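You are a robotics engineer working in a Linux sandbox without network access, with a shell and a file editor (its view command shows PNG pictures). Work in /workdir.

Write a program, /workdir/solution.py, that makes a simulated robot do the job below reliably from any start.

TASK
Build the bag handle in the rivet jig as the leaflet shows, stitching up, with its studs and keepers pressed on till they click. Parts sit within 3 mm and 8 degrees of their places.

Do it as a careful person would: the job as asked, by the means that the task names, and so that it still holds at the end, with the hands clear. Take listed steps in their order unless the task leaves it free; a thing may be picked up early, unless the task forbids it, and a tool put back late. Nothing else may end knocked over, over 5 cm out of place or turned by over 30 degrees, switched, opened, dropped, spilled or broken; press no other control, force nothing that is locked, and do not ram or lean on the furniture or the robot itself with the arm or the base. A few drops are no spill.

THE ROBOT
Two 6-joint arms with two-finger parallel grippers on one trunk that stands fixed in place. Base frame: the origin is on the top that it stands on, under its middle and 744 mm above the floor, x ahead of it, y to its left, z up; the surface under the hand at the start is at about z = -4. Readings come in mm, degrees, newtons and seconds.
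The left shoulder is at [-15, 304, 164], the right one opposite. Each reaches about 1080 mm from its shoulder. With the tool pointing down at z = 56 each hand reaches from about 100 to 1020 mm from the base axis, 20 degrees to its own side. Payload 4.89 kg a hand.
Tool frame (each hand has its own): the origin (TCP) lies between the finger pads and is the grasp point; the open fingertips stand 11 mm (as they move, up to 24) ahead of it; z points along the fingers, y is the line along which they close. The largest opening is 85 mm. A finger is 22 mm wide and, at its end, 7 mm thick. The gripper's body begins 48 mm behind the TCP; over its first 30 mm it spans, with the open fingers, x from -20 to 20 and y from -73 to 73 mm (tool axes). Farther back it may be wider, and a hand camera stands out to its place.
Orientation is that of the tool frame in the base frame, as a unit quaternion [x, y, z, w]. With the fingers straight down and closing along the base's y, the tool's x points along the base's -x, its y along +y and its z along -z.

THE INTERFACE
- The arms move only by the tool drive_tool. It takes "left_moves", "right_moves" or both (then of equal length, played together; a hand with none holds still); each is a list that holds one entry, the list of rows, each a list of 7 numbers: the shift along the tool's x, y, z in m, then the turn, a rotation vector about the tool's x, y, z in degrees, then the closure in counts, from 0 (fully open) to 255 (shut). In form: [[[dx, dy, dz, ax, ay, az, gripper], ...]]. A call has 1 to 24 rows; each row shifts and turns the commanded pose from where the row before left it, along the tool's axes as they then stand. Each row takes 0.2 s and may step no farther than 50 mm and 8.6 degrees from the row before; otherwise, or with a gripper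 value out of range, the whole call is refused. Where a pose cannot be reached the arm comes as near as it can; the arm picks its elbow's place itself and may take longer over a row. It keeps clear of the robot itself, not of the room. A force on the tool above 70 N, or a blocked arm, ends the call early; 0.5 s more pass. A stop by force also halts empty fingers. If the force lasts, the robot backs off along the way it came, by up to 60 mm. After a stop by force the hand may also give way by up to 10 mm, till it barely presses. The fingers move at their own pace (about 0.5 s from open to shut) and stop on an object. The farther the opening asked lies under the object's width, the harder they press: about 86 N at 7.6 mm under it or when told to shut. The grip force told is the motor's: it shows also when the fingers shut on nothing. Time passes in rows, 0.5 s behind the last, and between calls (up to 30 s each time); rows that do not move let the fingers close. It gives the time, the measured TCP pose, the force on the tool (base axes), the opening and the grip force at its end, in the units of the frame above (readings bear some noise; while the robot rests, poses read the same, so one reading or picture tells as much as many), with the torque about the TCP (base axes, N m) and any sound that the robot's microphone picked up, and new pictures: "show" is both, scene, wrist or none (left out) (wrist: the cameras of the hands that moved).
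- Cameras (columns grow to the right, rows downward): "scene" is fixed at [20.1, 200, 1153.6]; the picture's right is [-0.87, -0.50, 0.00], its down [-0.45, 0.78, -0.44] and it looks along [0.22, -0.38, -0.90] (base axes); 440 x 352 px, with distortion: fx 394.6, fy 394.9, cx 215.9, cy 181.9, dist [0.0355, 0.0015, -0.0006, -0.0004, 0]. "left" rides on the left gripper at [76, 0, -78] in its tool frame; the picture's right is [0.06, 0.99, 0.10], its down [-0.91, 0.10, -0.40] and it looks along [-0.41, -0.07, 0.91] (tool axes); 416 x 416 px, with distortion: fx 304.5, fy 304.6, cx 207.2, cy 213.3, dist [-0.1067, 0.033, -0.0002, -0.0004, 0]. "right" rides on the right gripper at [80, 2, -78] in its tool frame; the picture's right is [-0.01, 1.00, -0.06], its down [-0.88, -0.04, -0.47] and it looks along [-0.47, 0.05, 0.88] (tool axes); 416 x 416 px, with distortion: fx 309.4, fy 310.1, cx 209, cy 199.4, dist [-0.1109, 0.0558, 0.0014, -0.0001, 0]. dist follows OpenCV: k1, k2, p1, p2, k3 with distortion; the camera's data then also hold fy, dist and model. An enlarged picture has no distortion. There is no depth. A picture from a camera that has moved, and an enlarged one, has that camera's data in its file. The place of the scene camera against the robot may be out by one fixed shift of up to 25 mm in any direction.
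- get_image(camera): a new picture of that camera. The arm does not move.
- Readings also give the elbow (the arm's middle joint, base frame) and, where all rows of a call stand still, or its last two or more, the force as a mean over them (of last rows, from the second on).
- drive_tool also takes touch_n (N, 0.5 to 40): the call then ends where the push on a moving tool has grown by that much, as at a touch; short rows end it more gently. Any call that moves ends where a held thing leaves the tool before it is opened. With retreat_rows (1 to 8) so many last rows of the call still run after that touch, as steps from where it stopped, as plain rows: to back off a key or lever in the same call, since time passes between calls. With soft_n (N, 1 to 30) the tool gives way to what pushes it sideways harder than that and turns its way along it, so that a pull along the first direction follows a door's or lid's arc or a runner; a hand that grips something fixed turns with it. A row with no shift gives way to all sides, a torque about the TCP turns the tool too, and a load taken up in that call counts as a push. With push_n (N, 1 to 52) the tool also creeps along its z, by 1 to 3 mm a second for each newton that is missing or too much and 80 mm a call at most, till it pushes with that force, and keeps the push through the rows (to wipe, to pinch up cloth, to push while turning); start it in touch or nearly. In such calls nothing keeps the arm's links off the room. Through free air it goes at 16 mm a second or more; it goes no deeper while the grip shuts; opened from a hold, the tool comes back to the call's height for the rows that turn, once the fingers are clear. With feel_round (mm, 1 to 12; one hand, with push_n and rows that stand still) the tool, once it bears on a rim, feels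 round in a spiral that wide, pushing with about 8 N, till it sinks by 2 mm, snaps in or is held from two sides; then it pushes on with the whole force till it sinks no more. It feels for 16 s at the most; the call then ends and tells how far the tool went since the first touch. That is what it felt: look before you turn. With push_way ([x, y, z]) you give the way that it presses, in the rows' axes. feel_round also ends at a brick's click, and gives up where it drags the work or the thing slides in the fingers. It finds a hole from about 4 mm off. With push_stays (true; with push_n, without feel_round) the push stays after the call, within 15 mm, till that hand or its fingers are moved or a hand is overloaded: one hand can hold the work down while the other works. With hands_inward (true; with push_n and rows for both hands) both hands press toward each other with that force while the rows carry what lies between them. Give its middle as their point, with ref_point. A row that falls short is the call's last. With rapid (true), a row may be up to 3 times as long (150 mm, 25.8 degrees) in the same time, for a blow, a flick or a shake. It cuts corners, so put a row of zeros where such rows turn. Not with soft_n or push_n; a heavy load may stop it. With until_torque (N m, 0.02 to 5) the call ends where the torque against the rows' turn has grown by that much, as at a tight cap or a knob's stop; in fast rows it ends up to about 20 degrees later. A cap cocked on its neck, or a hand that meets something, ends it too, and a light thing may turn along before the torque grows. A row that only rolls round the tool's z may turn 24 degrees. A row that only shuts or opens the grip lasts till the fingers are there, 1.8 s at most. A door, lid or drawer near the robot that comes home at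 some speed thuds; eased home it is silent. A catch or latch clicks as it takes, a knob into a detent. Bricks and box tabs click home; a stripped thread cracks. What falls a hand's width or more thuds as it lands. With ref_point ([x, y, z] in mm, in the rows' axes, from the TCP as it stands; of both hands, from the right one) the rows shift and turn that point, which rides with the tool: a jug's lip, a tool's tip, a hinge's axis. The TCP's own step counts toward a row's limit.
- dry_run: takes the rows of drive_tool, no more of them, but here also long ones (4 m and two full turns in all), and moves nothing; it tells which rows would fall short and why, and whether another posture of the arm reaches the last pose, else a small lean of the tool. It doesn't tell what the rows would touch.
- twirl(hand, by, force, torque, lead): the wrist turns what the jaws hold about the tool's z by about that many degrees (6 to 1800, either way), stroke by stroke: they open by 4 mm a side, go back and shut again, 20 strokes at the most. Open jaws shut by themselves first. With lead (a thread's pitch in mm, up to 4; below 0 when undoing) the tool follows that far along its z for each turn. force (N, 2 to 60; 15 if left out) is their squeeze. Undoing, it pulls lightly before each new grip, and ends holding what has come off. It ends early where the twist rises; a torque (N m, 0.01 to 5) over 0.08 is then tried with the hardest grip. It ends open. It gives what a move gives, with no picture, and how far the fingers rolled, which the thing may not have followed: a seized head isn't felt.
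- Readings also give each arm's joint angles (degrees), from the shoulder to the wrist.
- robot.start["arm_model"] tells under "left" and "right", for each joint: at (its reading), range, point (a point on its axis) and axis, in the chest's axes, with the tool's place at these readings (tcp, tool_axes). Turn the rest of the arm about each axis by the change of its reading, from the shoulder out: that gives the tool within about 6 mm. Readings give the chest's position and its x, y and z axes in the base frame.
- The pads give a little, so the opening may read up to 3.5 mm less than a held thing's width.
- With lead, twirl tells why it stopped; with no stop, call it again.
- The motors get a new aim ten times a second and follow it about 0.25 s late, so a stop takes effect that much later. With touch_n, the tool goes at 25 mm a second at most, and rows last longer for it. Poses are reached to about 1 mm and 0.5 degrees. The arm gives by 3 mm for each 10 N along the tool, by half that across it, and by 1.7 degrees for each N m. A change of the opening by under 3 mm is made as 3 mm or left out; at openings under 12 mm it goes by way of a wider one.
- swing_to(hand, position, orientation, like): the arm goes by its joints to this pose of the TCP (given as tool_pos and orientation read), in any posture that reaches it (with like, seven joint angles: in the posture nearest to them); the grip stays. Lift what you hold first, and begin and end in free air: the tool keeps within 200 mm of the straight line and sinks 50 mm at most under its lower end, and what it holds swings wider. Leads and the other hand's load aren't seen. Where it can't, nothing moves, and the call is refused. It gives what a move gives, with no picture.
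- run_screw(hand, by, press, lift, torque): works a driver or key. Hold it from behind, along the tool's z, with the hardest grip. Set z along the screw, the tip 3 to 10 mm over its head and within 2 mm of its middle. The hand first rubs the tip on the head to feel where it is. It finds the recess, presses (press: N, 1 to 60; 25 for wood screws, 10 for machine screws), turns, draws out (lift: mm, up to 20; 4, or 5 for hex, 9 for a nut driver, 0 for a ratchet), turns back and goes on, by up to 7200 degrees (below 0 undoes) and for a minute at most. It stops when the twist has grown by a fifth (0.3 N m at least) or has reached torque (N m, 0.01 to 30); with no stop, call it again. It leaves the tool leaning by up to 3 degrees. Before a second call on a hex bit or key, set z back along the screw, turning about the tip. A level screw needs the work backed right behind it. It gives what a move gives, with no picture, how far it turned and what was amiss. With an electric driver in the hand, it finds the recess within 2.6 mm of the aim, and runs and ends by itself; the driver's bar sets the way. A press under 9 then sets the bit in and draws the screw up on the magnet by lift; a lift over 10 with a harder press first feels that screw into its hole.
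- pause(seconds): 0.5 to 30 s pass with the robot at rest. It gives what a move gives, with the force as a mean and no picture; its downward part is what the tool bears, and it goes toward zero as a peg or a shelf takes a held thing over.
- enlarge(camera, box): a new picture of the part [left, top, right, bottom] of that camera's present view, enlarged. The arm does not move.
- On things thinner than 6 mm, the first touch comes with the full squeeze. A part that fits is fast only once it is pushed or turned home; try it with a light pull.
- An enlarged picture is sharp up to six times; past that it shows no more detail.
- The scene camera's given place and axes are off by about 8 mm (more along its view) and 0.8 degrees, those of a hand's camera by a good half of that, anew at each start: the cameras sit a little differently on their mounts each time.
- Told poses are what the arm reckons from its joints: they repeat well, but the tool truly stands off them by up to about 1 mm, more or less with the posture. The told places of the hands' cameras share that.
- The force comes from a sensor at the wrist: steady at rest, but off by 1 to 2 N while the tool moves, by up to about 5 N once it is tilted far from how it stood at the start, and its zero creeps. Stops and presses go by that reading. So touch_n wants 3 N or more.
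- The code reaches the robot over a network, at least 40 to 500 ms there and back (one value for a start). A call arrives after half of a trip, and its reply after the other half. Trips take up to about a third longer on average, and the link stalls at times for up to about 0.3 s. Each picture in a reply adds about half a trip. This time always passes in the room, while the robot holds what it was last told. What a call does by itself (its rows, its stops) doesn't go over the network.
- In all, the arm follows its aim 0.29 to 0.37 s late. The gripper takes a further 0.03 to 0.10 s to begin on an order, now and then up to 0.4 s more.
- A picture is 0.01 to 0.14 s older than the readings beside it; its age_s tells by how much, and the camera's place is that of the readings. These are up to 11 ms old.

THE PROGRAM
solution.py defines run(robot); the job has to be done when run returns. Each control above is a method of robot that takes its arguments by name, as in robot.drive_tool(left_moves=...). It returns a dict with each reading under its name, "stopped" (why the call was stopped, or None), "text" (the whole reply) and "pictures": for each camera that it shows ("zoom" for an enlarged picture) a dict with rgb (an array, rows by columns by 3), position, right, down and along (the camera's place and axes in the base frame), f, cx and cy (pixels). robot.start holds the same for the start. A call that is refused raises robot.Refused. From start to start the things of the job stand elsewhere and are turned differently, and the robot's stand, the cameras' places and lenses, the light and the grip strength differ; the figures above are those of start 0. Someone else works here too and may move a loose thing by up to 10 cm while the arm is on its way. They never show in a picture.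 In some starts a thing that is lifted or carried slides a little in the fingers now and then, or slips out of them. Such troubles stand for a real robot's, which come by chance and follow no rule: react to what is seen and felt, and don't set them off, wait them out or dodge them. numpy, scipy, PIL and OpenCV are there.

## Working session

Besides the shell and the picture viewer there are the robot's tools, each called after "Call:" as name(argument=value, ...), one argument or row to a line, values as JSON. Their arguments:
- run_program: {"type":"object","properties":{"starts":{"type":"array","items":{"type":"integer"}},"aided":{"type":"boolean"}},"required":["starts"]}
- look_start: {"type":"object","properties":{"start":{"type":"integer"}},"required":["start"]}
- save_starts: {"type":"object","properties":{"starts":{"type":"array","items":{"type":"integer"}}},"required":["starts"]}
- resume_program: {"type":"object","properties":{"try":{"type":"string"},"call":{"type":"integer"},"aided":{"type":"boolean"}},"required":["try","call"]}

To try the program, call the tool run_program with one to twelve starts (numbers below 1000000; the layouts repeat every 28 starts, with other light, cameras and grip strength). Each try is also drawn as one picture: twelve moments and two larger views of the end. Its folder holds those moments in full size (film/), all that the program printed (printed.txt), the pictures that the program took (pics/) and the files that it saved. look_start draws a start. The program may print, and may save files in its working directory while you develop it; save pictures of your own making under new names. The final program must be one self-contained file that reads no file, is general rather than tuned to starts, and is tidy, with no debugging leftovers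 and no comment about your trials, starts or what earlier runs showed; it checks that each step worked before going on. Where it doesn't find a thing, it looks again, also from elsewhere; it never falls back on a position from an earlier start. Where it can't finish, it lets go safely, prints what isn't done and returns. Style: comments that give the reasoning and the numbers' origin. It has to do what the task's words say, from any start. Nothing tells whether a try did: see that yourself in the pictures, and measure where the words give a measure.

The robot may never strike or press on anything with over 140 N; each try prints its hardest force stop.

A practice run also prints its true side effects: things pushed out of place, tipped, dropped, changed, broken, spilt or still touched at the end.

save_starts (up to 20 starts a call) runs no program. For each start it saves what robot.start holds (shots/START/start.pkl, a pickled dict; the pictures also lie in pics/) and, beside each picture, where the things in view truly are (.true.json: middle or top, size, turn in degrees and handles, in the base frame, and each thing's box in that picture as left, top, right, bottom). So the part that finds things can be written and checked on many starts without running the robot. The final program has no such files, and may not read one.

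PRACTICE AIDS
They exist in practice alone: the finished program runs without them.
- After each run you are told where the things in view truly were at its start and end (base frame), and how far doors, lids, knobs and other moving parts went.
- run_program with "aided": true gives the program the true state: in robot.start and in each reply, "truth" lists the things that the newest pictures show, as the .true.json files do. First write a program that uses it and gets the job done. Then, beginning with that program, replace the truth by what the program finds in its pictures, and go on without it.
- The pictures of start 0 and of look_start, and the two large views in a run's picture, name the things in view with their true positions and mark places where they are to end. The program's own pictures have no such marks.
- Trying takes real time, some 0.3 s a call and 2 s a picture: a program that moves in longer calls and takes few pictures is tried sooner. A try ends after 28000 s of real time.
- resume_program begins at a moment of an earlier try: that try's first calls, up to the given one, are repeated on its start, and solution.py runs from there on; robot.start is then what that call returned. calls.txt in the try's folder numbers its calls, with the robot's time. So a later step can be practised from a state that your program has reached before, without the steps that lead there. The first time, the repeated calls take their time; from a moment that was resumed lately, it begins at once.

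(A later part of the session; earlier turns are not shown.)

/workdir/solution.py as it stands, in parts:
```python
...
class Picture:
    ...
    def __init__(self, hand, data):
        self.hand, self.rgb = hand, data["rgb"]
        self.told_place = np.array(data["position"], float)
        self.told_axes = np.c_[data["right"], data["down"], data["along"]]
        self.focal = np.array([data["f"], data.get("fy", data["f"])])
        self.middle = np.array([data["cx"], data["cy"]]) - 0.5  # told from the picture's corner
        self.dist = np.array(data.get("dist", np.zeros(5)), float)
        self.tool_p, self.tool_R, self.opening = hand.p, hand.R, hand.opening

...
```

View /workdir/out/a.png

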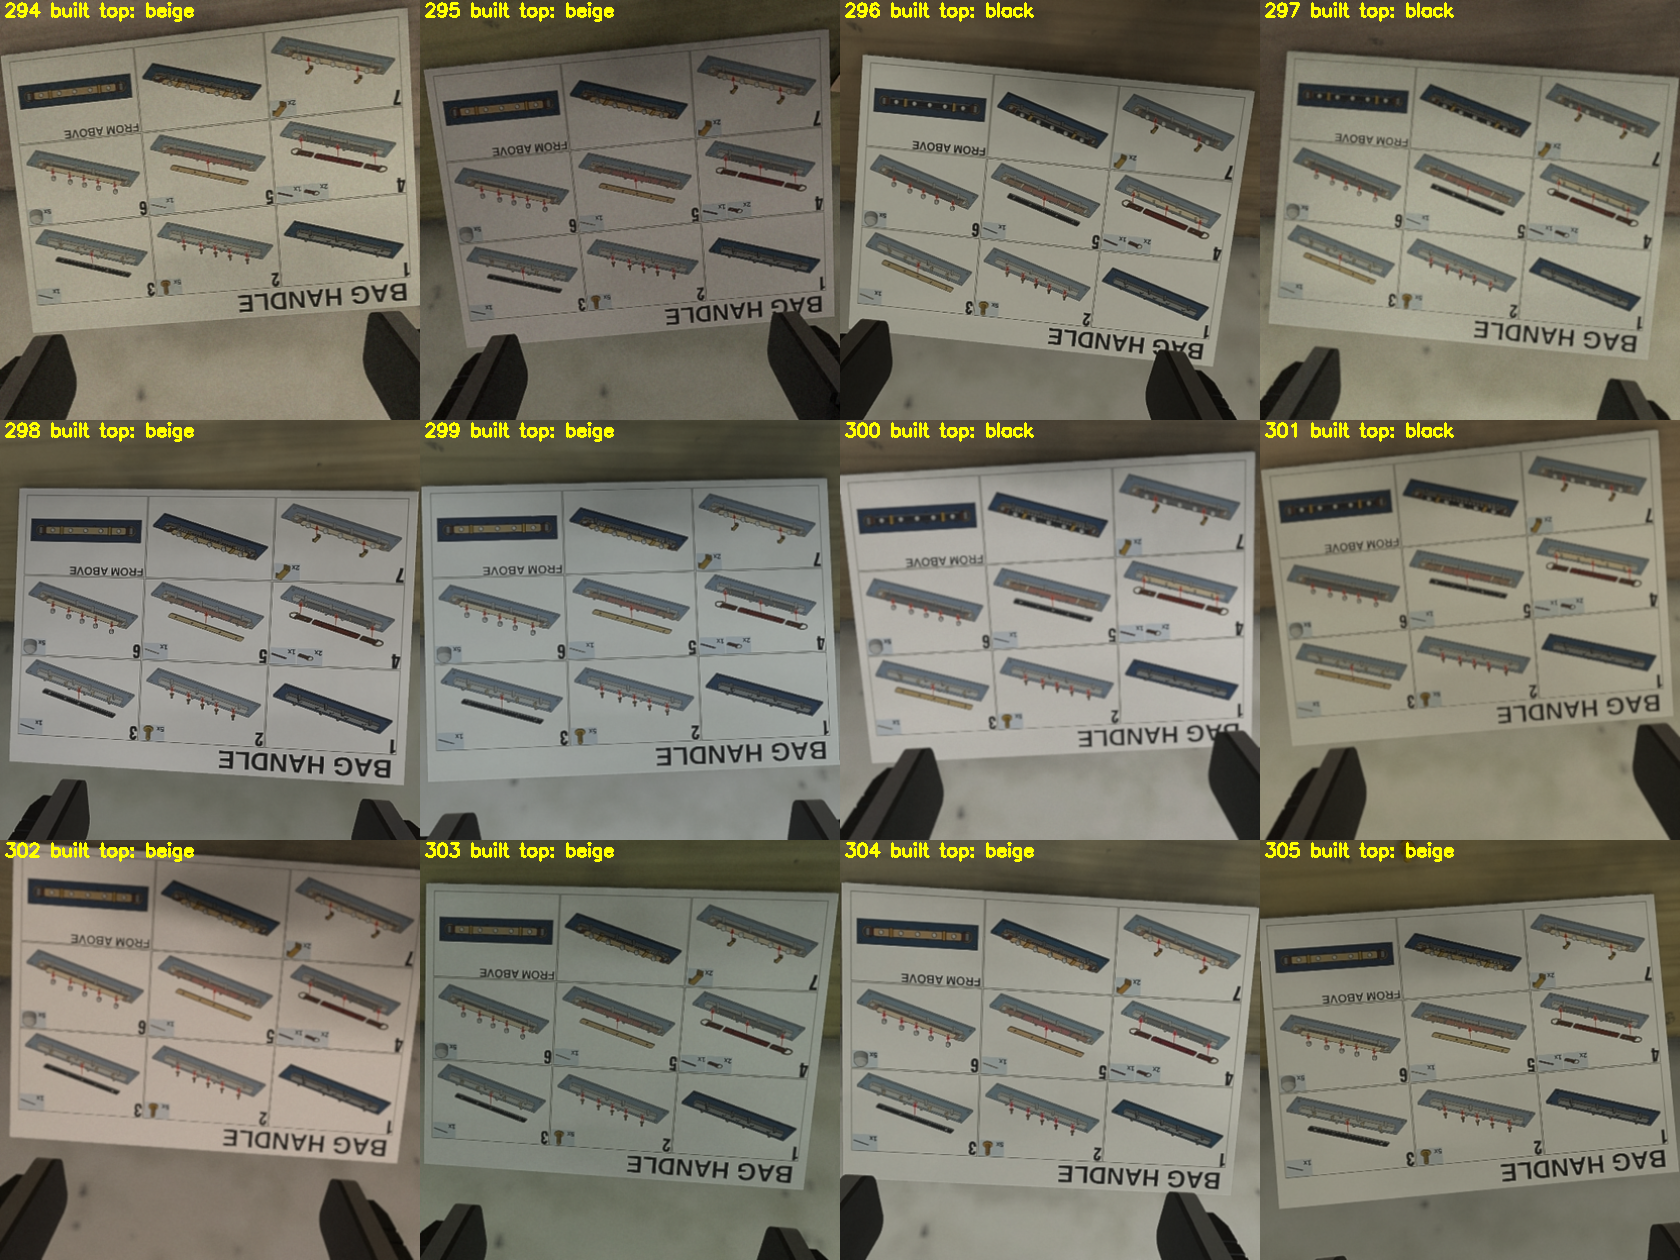

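```bash
cd /workdir && cat > /tmp/ends2.py <<'E'
import sys,glob,cv2,json,numpy as np
mid={294:(274,1,30),295:(203,87,26),296:(291,-82,31),297:(305,-135,30),298:(233,-117,30),299:(305,-36,27),300:(299,-60,25),301:(312,-37,28),302:(317,-135,28),303:(267,26,20),304:(250,133,29),305:(316,147,31)}
t=[]
for s,p in mid.items():
    c=json.load(open(f'runs/072_start{s}/pics/000_scene.json'))
    im=cv2.imread(sorted(glob.glob(f'runs/072_start{s}/film/*.png'))[-1])
    sc=cv2.imread(f'runs/072_start{s}/pics/000_scene.png')
    k=im.shape[0]/sc.shape[0]; off=(im.shape[1]-sc.shape[1]*k)/2
    d=np.array(p)-np.array(c['position']); z=d@c['along']
    u=(c['cx']+c['f']*(d@c['right'])/z)*k+off; v=(c['cy']+c['f']*(d@c['down'])/z)*k
    r=int(230*c['f']/z*k)
    crop=cv2.getRectSubPix(im,(2*r,2*r),(u,v)); crop=cv2.resize(crop,(400,400),interpolation=cv2.INTER_CUBIC)
    cv2.putText(crop,str(s),(4,16),0,.6,(0,255,255),2); t.append(crop)
cv2.imwrite('out/a.png',np.vstack([np.hstack(t[i:i+4]) for i in (0,4,8)]))
E
python3 /tmp/ends2.py; head -3 runs/072_start294/calls.txt; for s in $(seq 294 305); do echo $s $(grep -c -i -E "snap|click" runs/072_start$s/calls.txt) $(grep -c -i "thud" runs/072_start$s/calls.txt); done; cmp solution.py runs/072_start305/solution.py && echo same
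cat > /tmp/tol.py <<'E'
import numpy as np
D={294:((274,1),104,[(310,-142)],[(252,91),(297,-88)],[(275,2),(261,58),(288,-55),(304,-122)]),
295:((203,87.5),105,[(166,228),(240,-54)],[(180,177),(226,1)],[(188,143),(234,-33),(202,88),(171,209),(217,33)]),
296:((291,-82),99,[(313,-226),(268,63)],[(305,-172),(277,8)],[(299,-138),(271,42),(310,-205)]),
297:((305,-135),104,[(270,10),(341,-279)],[(327,-225),(282,-44)],[(336,-259),(319,-192),(275,-11)]),
298:((233,-117),102,[(202,30),(265,-263)],[(253,-209),(214,-26)],[(206,8),(246,-175),(261,-243),(220,-60),(233,-117)]),
299:((305,-36),100,[(282,96),(328,-168)],[(290,47)],[(285,78),(324,-150)]),
300:((300,-60),100.5,[(274,79),(325,-199)],[(283,26),(315,-147)],[(300,-60),(322,-179),(310,-115),(290,-6),(278,59)]),
301:((312,-37),95,[(324,-178),(300,105)],[(319,-125),(304,51)],[(303,84),(322,-158),(312,-37),(317,-92),(308,19)]),
302:((317,-135),100.5,[(292,0),(343,-270)],[(302,-50),(333,-219)],[(327,-188),(318,-135),(339,-251),(296,-19)]),
303:((267.5,26.5),91,[(265,158),(269,-105)],[(266,109),(269,-56)],[(267,78),(268,-25),(269,-86),(268,27),(266,139)]),
304:((250.5,133),99,[(273,-11),(228,276)],[(236,223),(265,44)],[(241,190),(260,77),(231,256),(251,133)]),
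305:((316,148),81.6,[(293,-2),(337,298)],[(330,241),(302,54)],[(334,277),(296,20),(316,148),(306,89),(325,207)])}
for s,(m,a,tabs,keep,studs) in D.items():
    R=np.array([[np.cos(np.radians(a)),np.sin(np.radians(a))],[-np.sin(np.radians(a)),np.cos(np.radians(a))]])
    f=lambda P:(np.array(P)-m)@R.T
    S=f(studs); sc=np.mean([abs(x) for x in S[:,0] if abs(x)>100])/120
    print(s,'scale %.3f'%sc,'tabs',np.round(abs(f(tabs)[:,0])/sc,1),'keeper err',np.round(abs(f(keep)[:,0])-87.5*sc,1),'max across %.1f'%max(abs(np.vstack([S,f(tabs),f(keep)])[:,1])))
E
python3 /tmp/tol.py
```

```text
1 0.9 s drive_tool
2 1.8 s drive_tool
3 2.1 s dry_run
294 0 0
295 0 0
296 0 0
297 0 0
298 0 0
299 0 0
300 0 0
301 0 0
302 0 0
303 0 0
304 0 0
305 0 0
same
294 scale 1.055 tabs [139.8] keeper err [ 0.3 -0.4] max across 1.2
295 scale 1.042 tabs [139.4 140.4] keeper err [ 1.2 -1.7] max across 1.2
296 scale 1.042 tabs [139.8 140.9] keeper err [-0.1 -0.1] max across 0.9
297 scale 1.064 tabs [140.2 139.5] keeper err [-0.5  0.7] max across 1.1
298 scale 1.071 tabs [140.3 139.6] keeper err [ 0.5 -0.7] max across 1.2
299 scale 0.964 tabs [139. 139.] keeper err [0.] max across 1.1
300 scale 1.008 tabs [140.2 140. ] keeper err [-0.6  0. ] max across 1.1
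301 scale 1.011 tabs [139.9 140.9] keeper err [-0.2 -0.1] max across 1.6
302 scale 0.983 tabs [139.7 139.8] keeper err [ 0.3 -0.5] max across 1.0
303 scale 0.938 tabs [140.3 140.3] keeper err [0.5 0.5] max across 0.8
304 scale 1.038 tabs [140.4 139.5] keeper err [ 0.4 -0.6] max across 0.6
305 scale 1.082 tabs [140.2 139.9] keeper err [-0.7  0.3] max across 1.3
```

View /workdir/out/a.png

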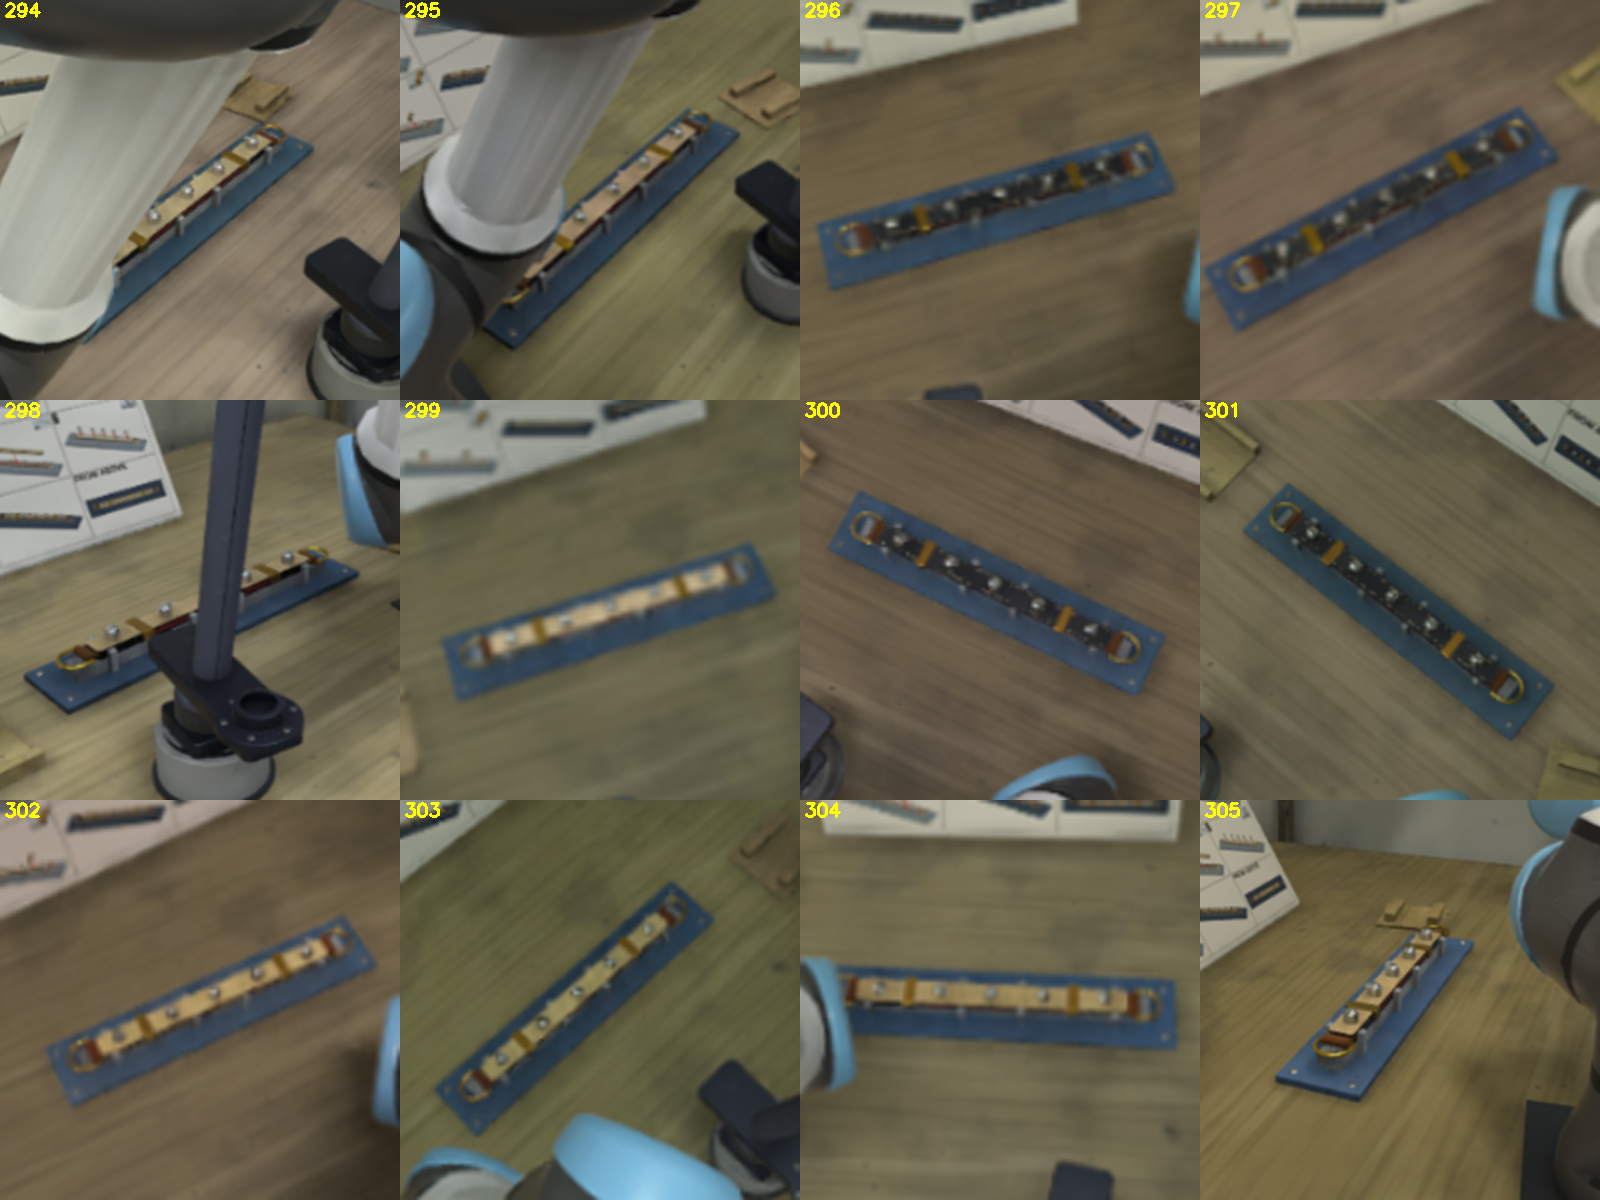

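```bash
cd /workdir && sed -n 1,110p solution.py; echo ......; grep -n -E "#|\"\"\"" solution.py | sed -n 40,330p | cut -c1-130 | grep -v -- "-----"
```

```text
"""Build the bag handle in the rivet jig, as the leaflet shows.

The leaflet tells which long strip goes underneath. Both hand cameras are then calibrated on the
jig's empty pockets, because the holes leave less than a millimetre of play and the told camera
places are several millimetres off. Each part is spotted from afar, measured in a close-up just
before it is gripped and again in the fingers, and let down by touch. Posts and leather count as
fitted once a picture shows them in their seats, studs and keepers once they are heard to click.
A part that was moved, fell or lies the wrong way up is looked for, righted and fitted anew.

Lengths are in mm, angles in degrees and forces in newtons; poses (p, R) are in the base frame.
"""
import collections
import contextlib
import functools
import itertools
import math

import cv2
import numpy as np
from scipy import linalg, ndimage, optimize
from scipy.spatial import ConvexHull
from scipy.spatial.distance import cdist
from scipy.spatial.transform import Rotation

UP = np.array([0.0, 0.0, 1.0])
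Blob = collections.namedtuple("Blob", "middle length width yaw area whole")


class Failed(Exception):
    """A step that could not be done; the text says which."""


class Mishap(Exception):
    """Something went wrong with a part (given as last known), so its step has to begin again."""

    def __init__(self, part, what):
        super().__init__(f"the {part.kind.title} {what}")
        self.part = part


def turn(axis, degrees):
    return cv2.Rodrigues(np.eye(3)["xyz".index(axis)] * math.radians(degrees))[0]


def aim(yaw, tilt=0.0, roll=0.0):
    """Tool orientation: camera facing `yaw`, fingers down, then swung forward and sideways."""
    return turn("z", yaw) @ turn("x", roll) @ turn("y", -tilt) @ np.diag([-1.0, 1.0, -1.0])


def heading(degrees):
    return np.array([math.cos(math.radians(degrees)), math.sin(math.radians(degrees)), 0.0])


def bearing(vector):
    return math.degrees(math.atan2(vector[1], vector[0]))


def at_height(point, z):
    return np.array([point[0], point[1], z], float)


def apart(a, b):
    """Distance seen from above."""
    return float(np.hypot(a[0] - b[0], a[1] - b[1]))


def angle_between(a, b):
    return np.degrees(Rotation.from_matrix(a.T @ b).magnitude())


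def descend(cost, start, steps):
    """Downhill simplex from `start`, its first strides being `steps`."""
    simplex = np.vstack([start, start + np.diag(steps)])
    return optimize.minimize(cost, start, method="Nelder-Mead", options=dict(
        initial_simplex=simplex, xatol=0.01 * min(np.abs(steps)), fatol=np.inf, maxfev=500))


# ---------------------------------------------------------------------------------------------
# Kinematics and clearance
# ---------------------------------------------------------------------------------------------
# Link lengths as robot.start["arm_model"] gives them. The right arm mirrors the left one in y.
ARM_FOOT = np.array([60.0, 420.0, 0.0])
SHOULDER_Z, UPPER_ARM, FOREARM = 164.0, 425.0, 392.0
SHOULDER_SIDE, FOREARM_SIDE, WRIST_SIDE = 138.0, 7.0, 134.0
WRIST_LINK, TOOL_LENGTH = 100.0, 242.0
FOREARM_END = 36.0  # the forearm's shell runs on this far past the wrist's first joint
TRAVEL_FLOOR = 58.0  # above all that lies on the table: the finished handle ends below z = 52


@functools.lru_cache
def shares(counts):
    return linalg.block_diag(*(np.linspace((1, 0), (0, 1), count) for count in counts))


def rods(*specs):
    """Rods (one end, other end, radius, count) as rows of balls, each (x, y, z, radius)."""
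    ends = np.array([(*end, spec[2]) for spec in specs for end in spec[:2]], float)
    return shares(tuple(spec[3] for spec in specs)) @ ends


def gap(balls, others):
    return (cdist(balls[:, :3], others[:, :3]) - balls[:, 3:] - others[:, 3]).min()


def flat_gap(balls, others):
    """The gap as seen from above."""
    return gap(balls * (1, 1, 0, 1), others * (1, 1, 0, 1))


# The camera mast between the arms: foot, bracket and pole, measured in hand-camera pictures.
......
297:# Places on the sheet are in sheet widths, to the right of and up from the middle of its lower
298:# edge. Its nine drawings of the jig, each 0.25 long: middle, fall to the right, darkness.
302:# The long strip that hovers over the jig in step 3 and in step 5, from end to end.
305:SHEET_LEAN = 60.0  # degrees from the table
309:    """Base-frame points of places on a sheet (x, y of its foot, bearing of its back, width)."""
319:    """0 on the brightest surface within `reach` pixels, 1 where the picture is black."""
325:    """The sheet, near the best of the guesses, whose drawings fit the picture, and how well."""
356:    """The long strips from the bottom up, or None if steps 3 and 5 do not tell them apart."""
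361:        # The drawn strip is thin: try lines a little above and below and keep the darkest.
368:    if abs(shade[3] - shade[5]) < 0.15:  # printed black reads about 0.75, beige about 0.35
374:    """The corners of the wedge that the sheet and its stand fill."""
380:# The jig, and calibrating a hand camera on it
382:# Sizes of the kit, measured in calibrated close-ups. The whole kit comes a few percent larger or
383:# smaller; that one factor ("scale") is read off the spacing of the pockets.
385:PLATE_TOP, BAR_TOP = 8.0, 22.0  # above the table
386:POCKETS = np.array([-120.0, -55.0, 0.0, 55.0, 120.0])  # along the bar, from right to left
388:RIM_DEPTH = 0.8  # the rim that a pocket shows lies this far under the top that the fingers feel
389:GUIDES = corners((-132, -32, 32, 132), (-16, 16))  # pins, 8 by 6 mm, that flank the strips
394:    """The jig as one hand sees it: middle pocket (on top of the bar), bearing of the bar, scale."""
402:        """Base-frame places of points given along, across and above the bar."""
409:        """How far the points lie along and across the bar."""
416:        """The direction that leads straight away from the edge of the plate nearest to a point."""
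422:        """The corners of the plate and of the bar."""
428:        """The corners of the guides and of the screws."""
434:        """Small balls up the edges of the guides."""
440:        """Balls along the rim of the plate, the edges of the bar and the guides."""
449:    """For each blob of the mask: middle, length, width, bearing, area, and if it is seen whole."""
465:    """The blob of the jig's blue plate, whole or in part, or None."""
468:    # Grey things (bar, floor, walls) lie about half way from wood to blue.
476:    """The middle of a round rim, shaded inside, within `reach` of where it is expected; or None."""
484:        """Outward change of brightness along each spoke, between the given radii."""
509:    """Sightings (picture, pocket, pixel) of the pockets that the picture shows."""
516:    """The camera's mounting error and the jig that explain the sightings, and their misses (mm)."""
517:    # What is known beforehand: the mount to 5 mm and 0.5 degrees, the jig to about 10 mm.
529:        return np.r_[misses(x).ravel() / 0.2, (x - prior) / doubt]  # a sighting is good to 0.2 mm
537:# The parts
540:    """Corners of a round body, from (radius, height) pairs."""
546:    """A piece of the 25 mm wide leather, whose ends are rounded."""
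555:    """A grip, and the same with either edge of the pads, for where there is little room."""
561:    """Grips that right a fallen part, and others that merely move it to where there is room."""
569:# A part's frame has its origin under its middle (a tab's: under its hole) and x along the handle.
570:# A grip meets `width` round `point` with the hand turned by one of `yaws` and leaning by `tilt`.
571:# The fingertips end `z` over the ground, and the point lies `shown` mm toward the camera in the
572:# pads. `bother` ranks the grips; only in a `final` one can the part be fitted. The fingers come
573:# down `spare` mm wider than the part.
576:# A kind's convex pieces, the rims that show from above (1) or below (-1), and its grips for each
577:# way in which it can lie: a turn about its y axis in degrees, 0 being upright.
580:# The least and most brightness, warmth and redness of the leather in a close-up, against the jig's
581:# grey steel. The stitched strip is black on its stitched face only; its other face is bare flesh.
587:RING = corners((30, 66), (-19, 19), (-3, 8))  # the box round a tab's ring and its loop
589:RIGHTING = (-60, 40)  # the hand can lean this far before its plug or its camera nears the table
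590:COCKED = 14  # the lean of a post that has one side up on its pocket's rim
591:STRIP_GRIPS = (0, 75, -75, 100, -100)  # clear of the rest's rails and of the jig's guides
594:    # A fallen post rests on its flange and its tip (104), with its flange in a pocket (90), or with
595:    # one end up on the edge of the jig's plate. Only the flange stands high enough to grip; when it
596:    # is the upper end, the camera has to be on the other side to see the shank.
605:    # A fallen stud comes to rest anywhere on its dome.
611:    # Held across, a keeper cannot be pushed home: the fingers would meet the handle first. On its
612:    # side it is held across at a leg, for in the middle a pad would pass between the legs.
620:    # A tab is held where the fingers pass the outer guides. If it has fallen alongside something,
621:    # it is first fetched lengthwise, with one finger in its ring.
631:    """A part at a pose, with the trust (0 to 1) that it is really there."""
638:        # Leather with one long edge up on something: the jig's plate alone makes it lean by 0.3.
646:        """The same part in the frame in which its present frame has the pose (p, R)."""
663:        """The part with another orientation, its middle staying where it is."""
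672:        """Balls that fill it, in rows along its length."""
678:        if self.name == "tab":  # and its ring
685:# Spotting parts from afar
688:    """The median colour of the square of `window` mm round each cell."""
697:    """The table's colour: it is the warmest of the large surfaces."""
703:    """The colour of a piece of leather, between its holes and its stitching."""
710:    """Whether a close-up shows the leather to have one of the DYES."""
716:    """Posts, studs and keepers in a top view, each as (name, middle, bearing, trust)."""
719:    # Brass is warmer than wood and steel colder; either may glint. Knots are merely dark.
721:    # Where a part merges with a plate's corner, its brass or its glint still tells.
736:            lean = apart(camera, blob.middle) / camera[2]  # seen aslant, a part looks longer
737:            # A true part is of its size and colour, stands out well and lies on plain ground.
752:    """The best places of a bar that stands out in `shade`, each as (middle, bearing, trust)."""
759:    # A ridge all along the bar, and none just beyond its ends.
780:    """Strips and tabs in a top view, each as (name, middle, bearing, trust)."""
783:    # Each shade is about 1 or more on its leather, and 0 on wood.
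790:            if name == "tab":  # its brass ring, yellower than all else, marks the outer end
802:    """The stitched strip lying on its face. It then looks like wood, but for its dark holes."""
811:            # The beige strip has the same holes, but is brighter than the wood by 0.2 or more.
818:# Fitting a part's outline to a close-up
820:SHOWS_RIMS = 0.2  # a face that is turned to the camera less than this (cosine) shows no rims
824:    """The colour edges of a picture, for fitting a part that lies about where `part` does."""
832:        if part.name == "black":  # wipe out the stitching, which outshines the edge beside it
835:        # Relative changes of brightness, warmth and redness. Dividing by a broad mean, rather
836:        # than taking logarithms, leaves a blurred edge where it is.
841:        self.tensor /= np.median(self.tensor[..., ::2]) + 1e-7  # in units of the picture's grain
845:        """Edge strength across the outline: `pixels` holds a row for each of its points."""
854:        """Whether the part is of a much warmer colour than what is around it."""
857:        # Brass is warmer than wood by 0.5 or more, and steel than the jig's blue by up to 0.4.
863:        """Whether a lamp is mirrored in the part: nothing matt comes as near to white."""
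867:        """1 if the part's top faces the camera, -1 if its underside does."""
872:        """Points (part's frame) on its visible outline and rims, and their normals (picture)."""
892:        """The seeds, each shifted along two ways to where it meets most edges; the best first."""
910:        """Outline points, their normals and the edges' pixels within `band` mm; the share found."""
920:        # An edge has to stand out of the grain, and run along the outline to within 30 degrees.
926:        """The pose near `part` that fits the edges; its trust is the share of them found.
929:        """
943:            for _ in range(4):  # Gauss-Newton, in which stray edges count little
955:    """So many points at even steps round a closed line."""
963:# Moving a hand
966:HOLDING, FIRM = 4.0, 11.0  # grip forces: free fingers read under 2 N, a sound grip over 11 N
967:ROW_SHIFT, ROW_TURN, ROWS_PER_CALL = 45.0, 8.0, 24  # a little under the interface's limits
968:ROOMY = 36.0  # from this clearance of the ball model on, the robot never refuses a pose
969:TIGHT = 8.0  # and below this one a pose is not even asked for
970:OVER_LEAFLET = 335.0  # TCP height that clears the leaflet (at most 290 mm tall) wherever it is
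971:# Where an idle arm waits (swing, reach, wrist height): folded over its foot or, to let the other
972:# hand at a part beside that foot, drawn up slim with its shoulder turned away.
979:    """The gripper's body (first seven balls), fingers, cable plug and camera, in the tool frame."""
988:    """One arm with its gripper and camera."""
995:        self.snapped = False  # whether the microphone has heard a part snap on
997:        self.grey = None  # the colour in which its camera shows the jig's steel bar
999:        self.slack = 0.0  # how much farther than usual its jaws have to close for a sound grip
1001:        self.obstacles = []  # convex bodies, each as the equations of its faces
1002:        self.blocked = []  # places at which the hand has met something unforeseen
1003:        self.knocks = 0  # how many of its last ways, in a row, have ended like that
1004:        self.visited = []  # the poses from which it has set out since it last rested
1030:        """Note what the fingers hold, as a part in the tool frame."""
1033:    # -- clearance
1036:        """Keep off these bodies from now on, and give up the rests to which they bar the way."""
1043:        """Balls round the wrist, gripper, camera and load."""
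1055:        """Least distance from itself, the obstacles and the other arm (in a posture, if given)."""
1060:        # The mast and the obstacles are drawn generously, so they need less room.
1073:        """Whether the hand points down and has the room to go straight down to that height."""
1078:    # -- paths
1081:        """Postures from one set of numbers to another, some 25 mm or 7 degrees apart."""
1088:        """Poses that lead to (p, R) through free air, or None: direct, lifted or drawn in."""
1106:                for swing in (None, (a[0] + b[0]) / 2, -25):  # where the wrist does its turning
1127:        """The interface's rows from the present pose through the given ones."""
1142:        """Whether the robot itself agrees to the poses (thinned to fit one call) and `last`."""
1151:        except self.robot.Refused:  # a way too long to be checked
1155:    # -- moves
1158:        """Go through the poses, then stand for `rest` rows. Returns why it stopped, or None."""
1175:        """Go to a pose through free air, if there is a way and the poses `then` can follow."""
1183:        pace = ROW_SHIFT / (1.8 if self.held else 1)  # as one would carry a small loose thing
1184:        care = dict(touch_n=15) if self.knocks else {}  # after a knock the hand feels its way
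1187:        if stopped:  # back along the way that is known to be free
1196:        """Go to the first of the poses that has the room and a way to it."""
1208:        """Go to the first rest; out of a cramped corner, by the way that led into it."""
1214:        """Go to a rest. If the arms are in each other's way, they withdraw in turn."""
1220:        """How awkward the poses are (0: not at all), and where the other arm had best be."""
1233:        # Keep the wrist's last joint near its middle, and spare it needless turning.
1238:        """Move only the fingers."""
1242:        """Close little by little. Returns whether a finger has met something fixed on the way."""
1251:        """Grip with about 20 N: a harder grip would squeeze a thin post out of the fingertips."""
1258:            self.squeeze(self.opening + 4)  # the jaws make no move of less than 3 mm
1261:        """Bear straight down, however the hand leans."""
1268:        """Draw the fingers back along their own length."""
1271:    # -- camera
1274:        """The geometry of the picture that the camera would take from a pose."""
1286:        """An enlarged picture of the square round the points, six times at the most."""
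1295:        """The TCP position that brings the camera to a place."""
1300:# Getting to know the workplace
1302:TOLD_TABLE = -4.0  # the table's height to within 10 mm, until it has been measured
1303:TABLE = np.array([[-110.0, -770.0], [780.0, 740.0]])  # corners of the area to be searched
1304:OVERHANG = 70.0  # an arm may pass the table's sides by this much; walls and shelves stand off more
1305:HOVER = 85.0  # with the TCP this high over a thing, the hand camera looks right at it
1313:    """Which of the points can be seen from `place` past the balls."""
1323:    """Both hands and what they have learnt about the leaflet and the jig."""
1330:        self.borders = np.zeros((0, 4))  # of the table, as planes that face inward
1333:        """A top view of the table, in which the robot and the leaflet count as unseen."""
1356:        """The plane at which the table's wood ends, or the picture does, in a direction."""
1364:        # Strips that lie on the table make gaps too, but none of 60 mm.
1367:        foot = ARM_FOOT * (1, picture.hand.sign, 1) @ outward + 75  # that stands on the table
1371:        """Make obstacles of the leaflet and of the room round the table, to which it is square."""
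1374:        self.borders = np.array([[*-back, back @ self.leaflet[-1]]])  # a wall is right behind it
1382:        """Find the leaflet and the table's sides. Returns the long strips from the bottom up."""
1396:            if fit < 0.75:  # a true match correlates with about 0.95
1399:            # Face it squarely, with the fingers swung up out of the way of its top row.
1412:        """The jig to within about 10 mm, from its blue plate."""
1415:        turns = [aim(yaw, -22) for yaw in (0, -90, -45)]  # the camera then looks straight down
1429:        """Find how the hand's camera truly sits, and the jig, from views of the empty pockets.
1433:        """
1461:# Keeping track of the loose parts
1463:REST_HEIGHT = 18.0  # of the rests on which the leather lies, to about 2 mm
1464:POST_HEIGHT = 16.0  # above the bar
1472:    """Whether a place is on the feet of the arms or the mast, whose bolts pass for small parts."""
1478:    """Where loose parts have been sighted, and how often each bit of the table has been seen."""
1483:        self.built = {}  # the parts that are in place, by their seats
1485:        self.upset = False  # once something has gone wrong, parts may also lie on the jig
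1486:        self.strays = set()  # the sightings made since then: these parts may lie on any face
1487:        self.missing = None  # the part that last went astray, as it was last known
1493:    # -- what is known to be there
1496:        """The corners of the jig's plate and bar and of the leather on it, from the bottom up."""
1500:        """The height of the table, the jig or the handle under each point."""
1509:        """The heights at which a part that was sighted here might rest."""
1512:        levels.add(self.jig.table + PLATE_TOP)  # the boards of the rests are about as thick
1521:        """1 if a loose part cannot lie like this, in the air or inside something; 0 if it may."""
1526:        # The rests, the posts and the arms' base plates are not counted as ground.
1528:        # A stretch of the built core, with one of its holes, has much the same outline as a tab.
1534:        if part.perched and raised > 3 - PLATE_TOP:  # no known step is there to bear its upper end
1540:        """Whether the plain strip, which looks much like bare flesh, has lain there all along."""
1546:        """Balls round the things that the fingers must miss when they go for a part."""
1553:        """Note what a finger has met: under either one, unless one is near a known thing."""
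1559:    # -- sightings
1562:        """Give the jig and the handle the table's colour, so that only what lies on them shows."""
1574:                # Shade only darkens a face; a thing on it is brighter or of another tint.
1582:        """Note the parts that a picture shows."""
1596:        """Note a sighting, with a trust that allows for where such a part is to be expected."""
1600:        if self.missing and self.missing.name == part.name:  # a fallen part is harder to spot
1614:        """Note where a part should have come to rest. With full trust, it is taken next."""
1623:        """Strike out what was sighted at a part's place, but not what lies on or under it."""
1628:        """Sightings of one kind as (trust, part), the likeliest first."""
1633:                # Rails, rings and holes pass for small parts, and a piece of the core for a tab.
1639:    # -- searching
1642:        """Begin a new search, which starts within `spread` of the point and then widens."""
1647:        """Scan the picture that shows most of what has been seen least round the focus."""
1668:                # A part at the edge of the view may be missed, so that counts as less of a look.
1672:        self.looks[wanted] += 0.15  # or places that no camera can see would be tried for ever
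1675:        """Look for a part that has gone astray."""
1682:        """Look round until the wanted numbers of parts have been sighted well."""
1691:        """Take the likeliest sighting of a kind off the list; for a poor one, look on first."""
1702:# Picking up and setting down
1705:APPROACH = 55.0  # the hand waits this far back from a grasp while it looks at the part
1706:RELEASE = 8.0  # the fingers open by this much to let go
1707:SEEN, CLEARLY_SEEN = 0.53, 0.72  # a true fit finds 0.6 to 1 of its edges, a false one about 0.3
1708:DEPTH_DOUBT = 0.12  # depth hardly shows, so a cocked or raised fit has to be this much better
1709:STEEP = 16  # a stud or post that was taken with more lean than this is gripped anew
1713:    """A grasp's tool pose, the opening on the way there, and how far both pads pass its point."""
1719:    # Tilted pads (22 mm wide) have to hold it nearer their low corner to reach 3 mm past the point.
1727:    # On the handle the fingers must stop at the layer below, or they would lift it too. Elsewhere
1728:    # they have to bear on the ground a little, or they would ride up on the leather's thin edge.
1729:    # For metal they keep clear of the ground, and of the 2.2 mm flange of an upright post.
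1745:    """The tool pose that brings a held part to the goal."""
1751:    """0 if fingers and hand stay 5 mm off the neighbours; more, the nearer they come."""
1754:    # The pads as boxes of 22 by 8 by 30 mm, and the rest of the hand as balls.
1762:    """Yields ways to take the part, the easiest first, each with where the other arm should be."""
1763:    per_degree = 3 if part.kind.holes > 1 else 1  # a strip could pivot in a corner grip
1764:    # Leaning sideways sets the pads askew: that is for a part which lies right beside an arm.
1780:                    # After a failure, lean otherwise; after several, close from other sides.
1795:    """The fit of a part that lies the way it was sighted, some millimetres from that place."""
1806:    """The best fits of a part that may have been moved or have fallen, and lie on any face."""
1826:        for _ in range(4):  # the seeds are coarse, and each round moves them by a millimetre or so
1834:    """The part as a close-up of its sighting shows it."""
1837:        # The jig's bar, pockets and guides, and other parts, may have much the same outline.
1845:        # A stud's sides mirror the table and may not show. The surer signs are the rims of its
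1846:        # base, which make up a third of its edges, or else the glint on its dome.
1854:        """Among so many poses one is bound to fit a little better than the expected by chance."""
1863:    if part.kind.holes > 1:  # a strip also fits fairly well one hole farther on
1866:    if part.name == "stud" and view.glinting(found):  # however it lies, it is there
1872:    """Update the pose of the held part, which may have slid in the pads. Returns the picture."""
1875:    askew = 0.3 + 40 * abs(hand.held.R[1, 2])  # the pads may have pulled it square
1897:    """The way to slide a part that cannot be gripped: off what props it, or away from the jig."""
1902:    # What else hems it in is not known, so any way is tried that keeps off the table's edges.
1907:    """Slide a part a little way, under the shut fingertips. Returns it as it should then lie."""
1913:        hand.drive([(hand.p + shift, R)], 1.5, push_n=5)  # slowly, to follow it if it sinks
1918:    """Takes loose parts from the table, and puts them back."""
1922:        self.hand = place.left  # the hand that last went for a part
1923:        self.vacated = []  # parts as they lay before they were taken: these places are free
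1924:        self.slid = []  # where leaning parts lay before it was tried to slide them flat
1925:        self.failed = []  # tool poses at which a grasp did not yield a part ready to be fitted
1928:        """Bring a hand over the part. Returns a grasp that also suits one of the goals, or None."""
1933:            # At 34 mm the camera sees past the fingers.
1941:        """Whether a part taken like this is first set down where it can be taken better."""
1947:        """The sighted part, seen from close by, and a grasp for it; None for what there is not."""
1949:        for _ in range(4):  # a part that lies otherwise than sighted needs another grasp
1963:        """A part of this kind and a grasp, with that hand right over it."""
1969:                self.stock.sightings += out_of_reach  # they may yet suit another seat
1974:            if sighting.trust < 1:  # it was not merely expected there: something looks like it
1977:                self.stock.look_round(sighting)  # someone may have moved it
1981:        """How many grasps have come to nothing at about this place."""
1985:        """Close on the part and lift it."""
1990:        caught = sum(apart(point, old) < 8 for old in self.slid) > 1  # then it has to be lifted out
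1997:        # A touch near the end is the ground under the part; a tab's height is known least well.
2003:            # There is only one way to grip a strip; for the other parts three are tried.
2014:        hand.hold(held.moved((0, -held.at(grasp.grip.point)[1], 0)))  # closing centres it
2019:        """Pick up a part of this kind, the right way up. Returns the hand that holds it."""
2029:            # Righted to within 10 degrees, a part drops onto its foot, and from less of a height.
2036:        """Pass the held strip to the other hand, which takes it from its other face."""
2042:        for _ in range(12000):  # few poses suit both arms, so many are tried, high over the table
2074:        """Poses, turned from `lean` about the vertical, that lay the held part where one lay."""
```

```bash
cd /workdir && grep -n -E "#|\"\"\"" solution.py | sed -n 331,600p | cut -c1-130 | grep -v -- "-----"; grep -n -E "print\(|note\(|keep\(|imwrite|\.save|np\.load|time\.sleep" solution.py; awk '/^class Builder/,0' solution.py
```

```text
2079:                # Laid the other way round, a tab would be tipped off its rest by its ring.
2081:            else:  # a tab also finds room between the rails on which a strip lay
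2083:            # Near the jig both hands reach it from all sides, if nothing seems to lie close by.
2093:                if load.slant > 45:  # it has yet to be righted, which takes room on one side
2101:        """Put the held part down at a free place or, if there is none, right where the hand is."""
2118:# Building
2121:OVER_POSTS = 34.0  # a part is brought over the bar this high: the posts stand 16 mm above it
2122:# A part that has found its seat stops less than this above it (a stud or keeper rests on its
2123:# catch, 1.5 mm high); one that has missed the post stops 4 mm high or more.
2125:FOUND_POCKET = 1.8  # likewise for a post, which stops 3 mm high on its pocket's rim
2126:HARDEST_PRESS = 55.0  # N: a push fit takes up to 49, and friction some more
2127:# Where a part ends on the jig, from how far above that it is let down slowly, and how it may face.
2132:    """The leaflet's steps."""
2142:    """The poses in which the part may sit."""
2148:    """Bring the held part over its seat. Returns the pose in which it is to sit, or None."""
2164:    """Let the held part down into its seat, feeling for it if need be."""
2171:        # A light touch does not tell whether a post is right down in its shallow pocket.
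2183:    """Press no harder than it takes. Returns whether the part bore it all without a click.
2187:    """
2191:        sliding = height - hand.p[2] > 3  # the catch itself gives by 1.5 mm
2195:    hand.press(4, rows=4)  # ease off, or the next move would start from the strained arm's aim
2200:    """Press on a keeper till it latches or slides in the pads. The hardest grip keeps it square."""
2203:    # It latches within 3 mm of its place on the top strip, which has 1.5 mm of play either way.
2212:    """Press home a stud or keeper that rests on its catch."""
2224:    """The best fit at a seat, of the part lying as it should or as it does when it has caught."""
2229:    else:  # only a long strip shows its height well; the others are tried at certain heights
2239:    """Bring the camera over a point, facing one of the ways. Returns whether it is in view."""
2244:    # A hand that has just let go there may see it without turning.
2250:    """Whether pictures show the post or the leather in its seat; None if none could be taken."""
2258:        # Of leather on the jig the edges on the shady side may not show, and the heights of its
2259:        # ends are seen to 4 mm only. Lying on something, it has one end 6 mm high or more.
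2272:    """Works through the leaflet's steps, beginning a step again when something goes wrong."""
2283:        """Something that fell or was fetched from the jig may have upset what was built."""
2297:        if self.stock.upset and seat.name in ("beige", "black"):  # about to cover a layer for good
2308:            # A part that leaves the fingers over its seat may have dropped in, or snapped on.
2323:        """Get the hand free after a mishap, and see where the part has got to."""
2327:            if part.kind.round:  # a lost one may be in the seat already, so look there first
2338:        # What has been missed time and again may merely look like the part: others then go first.
2367:    except Exception as reason:  # whatever it is, the hands still have to let go and get clear
2349:                print(f"Trying again: {mishap}.")
2366:        print("The handle is built; all studs and keepers have clicked.")
2370:        print(f"The handle is not finished: {reason}. Still to be fitted: {listed}.")
class Builder:
    """Works through the leaflet's steps, beginning a step again when something goes wrong."""

    def __init__(self, place, order):
        self.stock = Stock(place)
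        self.picker = Picker(place, self.stock)
        self.steps = seats(*order)

    def to_do(self):
        return [seat for seat in self.steps if seat not in self.stock.built]

    def check_layer(self, names):
        """Something that fell or was fetched from the jig may have upset what was built."""
        hand = self.picker.hand.other
        hand.other.park()
        for seat in self.stock.built:
            if seat.name in names and sits(hand, seat) is False:
                raise Mishap(self.stock.built.pop(seat), "is no longer in its seat")

    def fit(self, seat):
        goals, clicks = seated(self.stock.jig, seat), seat.name in ("stud", "keeper")
        hand, goal = self.picker.take(seat.name, goals), goals[0]
        picture = look_in_hand(hand)
        if seat.name == "black" and dyed(picture, hand.held.moved(hand.p, hand.R), "flesh"):
            self.picker.turn_over()
            raise Mishap(goal, "lay with its stitching down")
        if self.stock.upset and seat.name in ("beige", "black"):  # about to cover a layer for good
            self.check_layer(("core", "tab") if seat.up else ("post",))
        hand.snapped = False
        try:
            goal = carry(hand, seat) or hand.park() and carry(hand, seat)
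            if not goal:
                raise Mishap(goals[0], "cannot be brought to the jig in this grip")
            lower(hand, seat, goal)
            if seat.name == "keeper" and not hand.snapped:
                press_in_grip(hand, goal)
        except Mishap as mishap:
            # A part that leaves the fingers over its seat may have dropped in, or snapped on.
            if hand.held or not (hand.snapped if clicks else apart(mishap.part.p, goal.p) < 10):
                raise
        let_go(hand)
        if seat.name == "stud" or seat.name == "keeper" and not hand.snapped:
            press_with_fingertips(hand, goal)
        if clicks:
            hand.rise(20)
            if not hand.snapped:
                raise Mishap(goal, "did not click on")
        elif not sits(hand, seat):
            raise Mishap(goal, "is not seen in its seat")
        self.stock.built[seat] = goal

    def recover(self, part):
        """Get the hand free after a mishap, and see where the part has got to."""
        hand = self.picker.hand
        if hand.held:
            held = hand.held
            if part.kind.round:  # a lost one may be in the seat already, so look there first
                self.stock.expect(part)
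            try:
                self.picker.set_down(held.R.T)
            except Mishap as mishap:
                self.recover(mishap.part)
            if part.name == held.name:
                return
        elif hand.opening < WIDE_OPEN - RELEASE:
            let_go(hand)
        self.stock.look_round(part)
        # What has been missed time and again may merely look like the part: others then go first.
        self.stock.expect(part, 0.3 if self.picker.misses(part.middle()) > 3 else 1.0)

    def build(self):
        self.stock.survey(KIT)
        mishaps = collections.Counter()
        while self.to_do():
            seat = self.to_do()[0]
            try:
                self.fit(seat)
            except Mishap as mishap:
                print(f"Trying again: {mishap}.")
                mishaps[seat] += 1
                self.recover(mishap.part)
                if mishaps[seat] > 15:
                    raise Failed(mishap) from None


def run(robot):
    place, builder = Workplace(robot), None
    try:
        order = place.read_leaflet()
        jig = place.find_jig()
        for hand in place.hands:
            place.calibrate(hand, jig)
            jig = hand.jig
        builder = Builder(place, order)
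        builder.build()
        print("The handle is built; all studs and keepers have clicked.")
    except Exception as reason:  # whatever it is, the hands still have to let go and get clear
        missing = collections.Counter(seat.name for seat in builder.to_do()) if builder else KIT
        listed = ", ".join(f"{count} x {KINDS[name].title}" for name, count in missing.items())
        print(f"The handle is not finished: {reason}. Still to be fitted: {listed}.")
    for hand in place.hands:
        with contextlib.suppress(Failed, Mishap, robot.Refused):
            if hand.held:
                builder.picker.set_down(hand.held.R.T)
    for hand in place.hands:
        with contextlib.suppress(Failed, Mishap, robot.Refused):
            hand.park()
```

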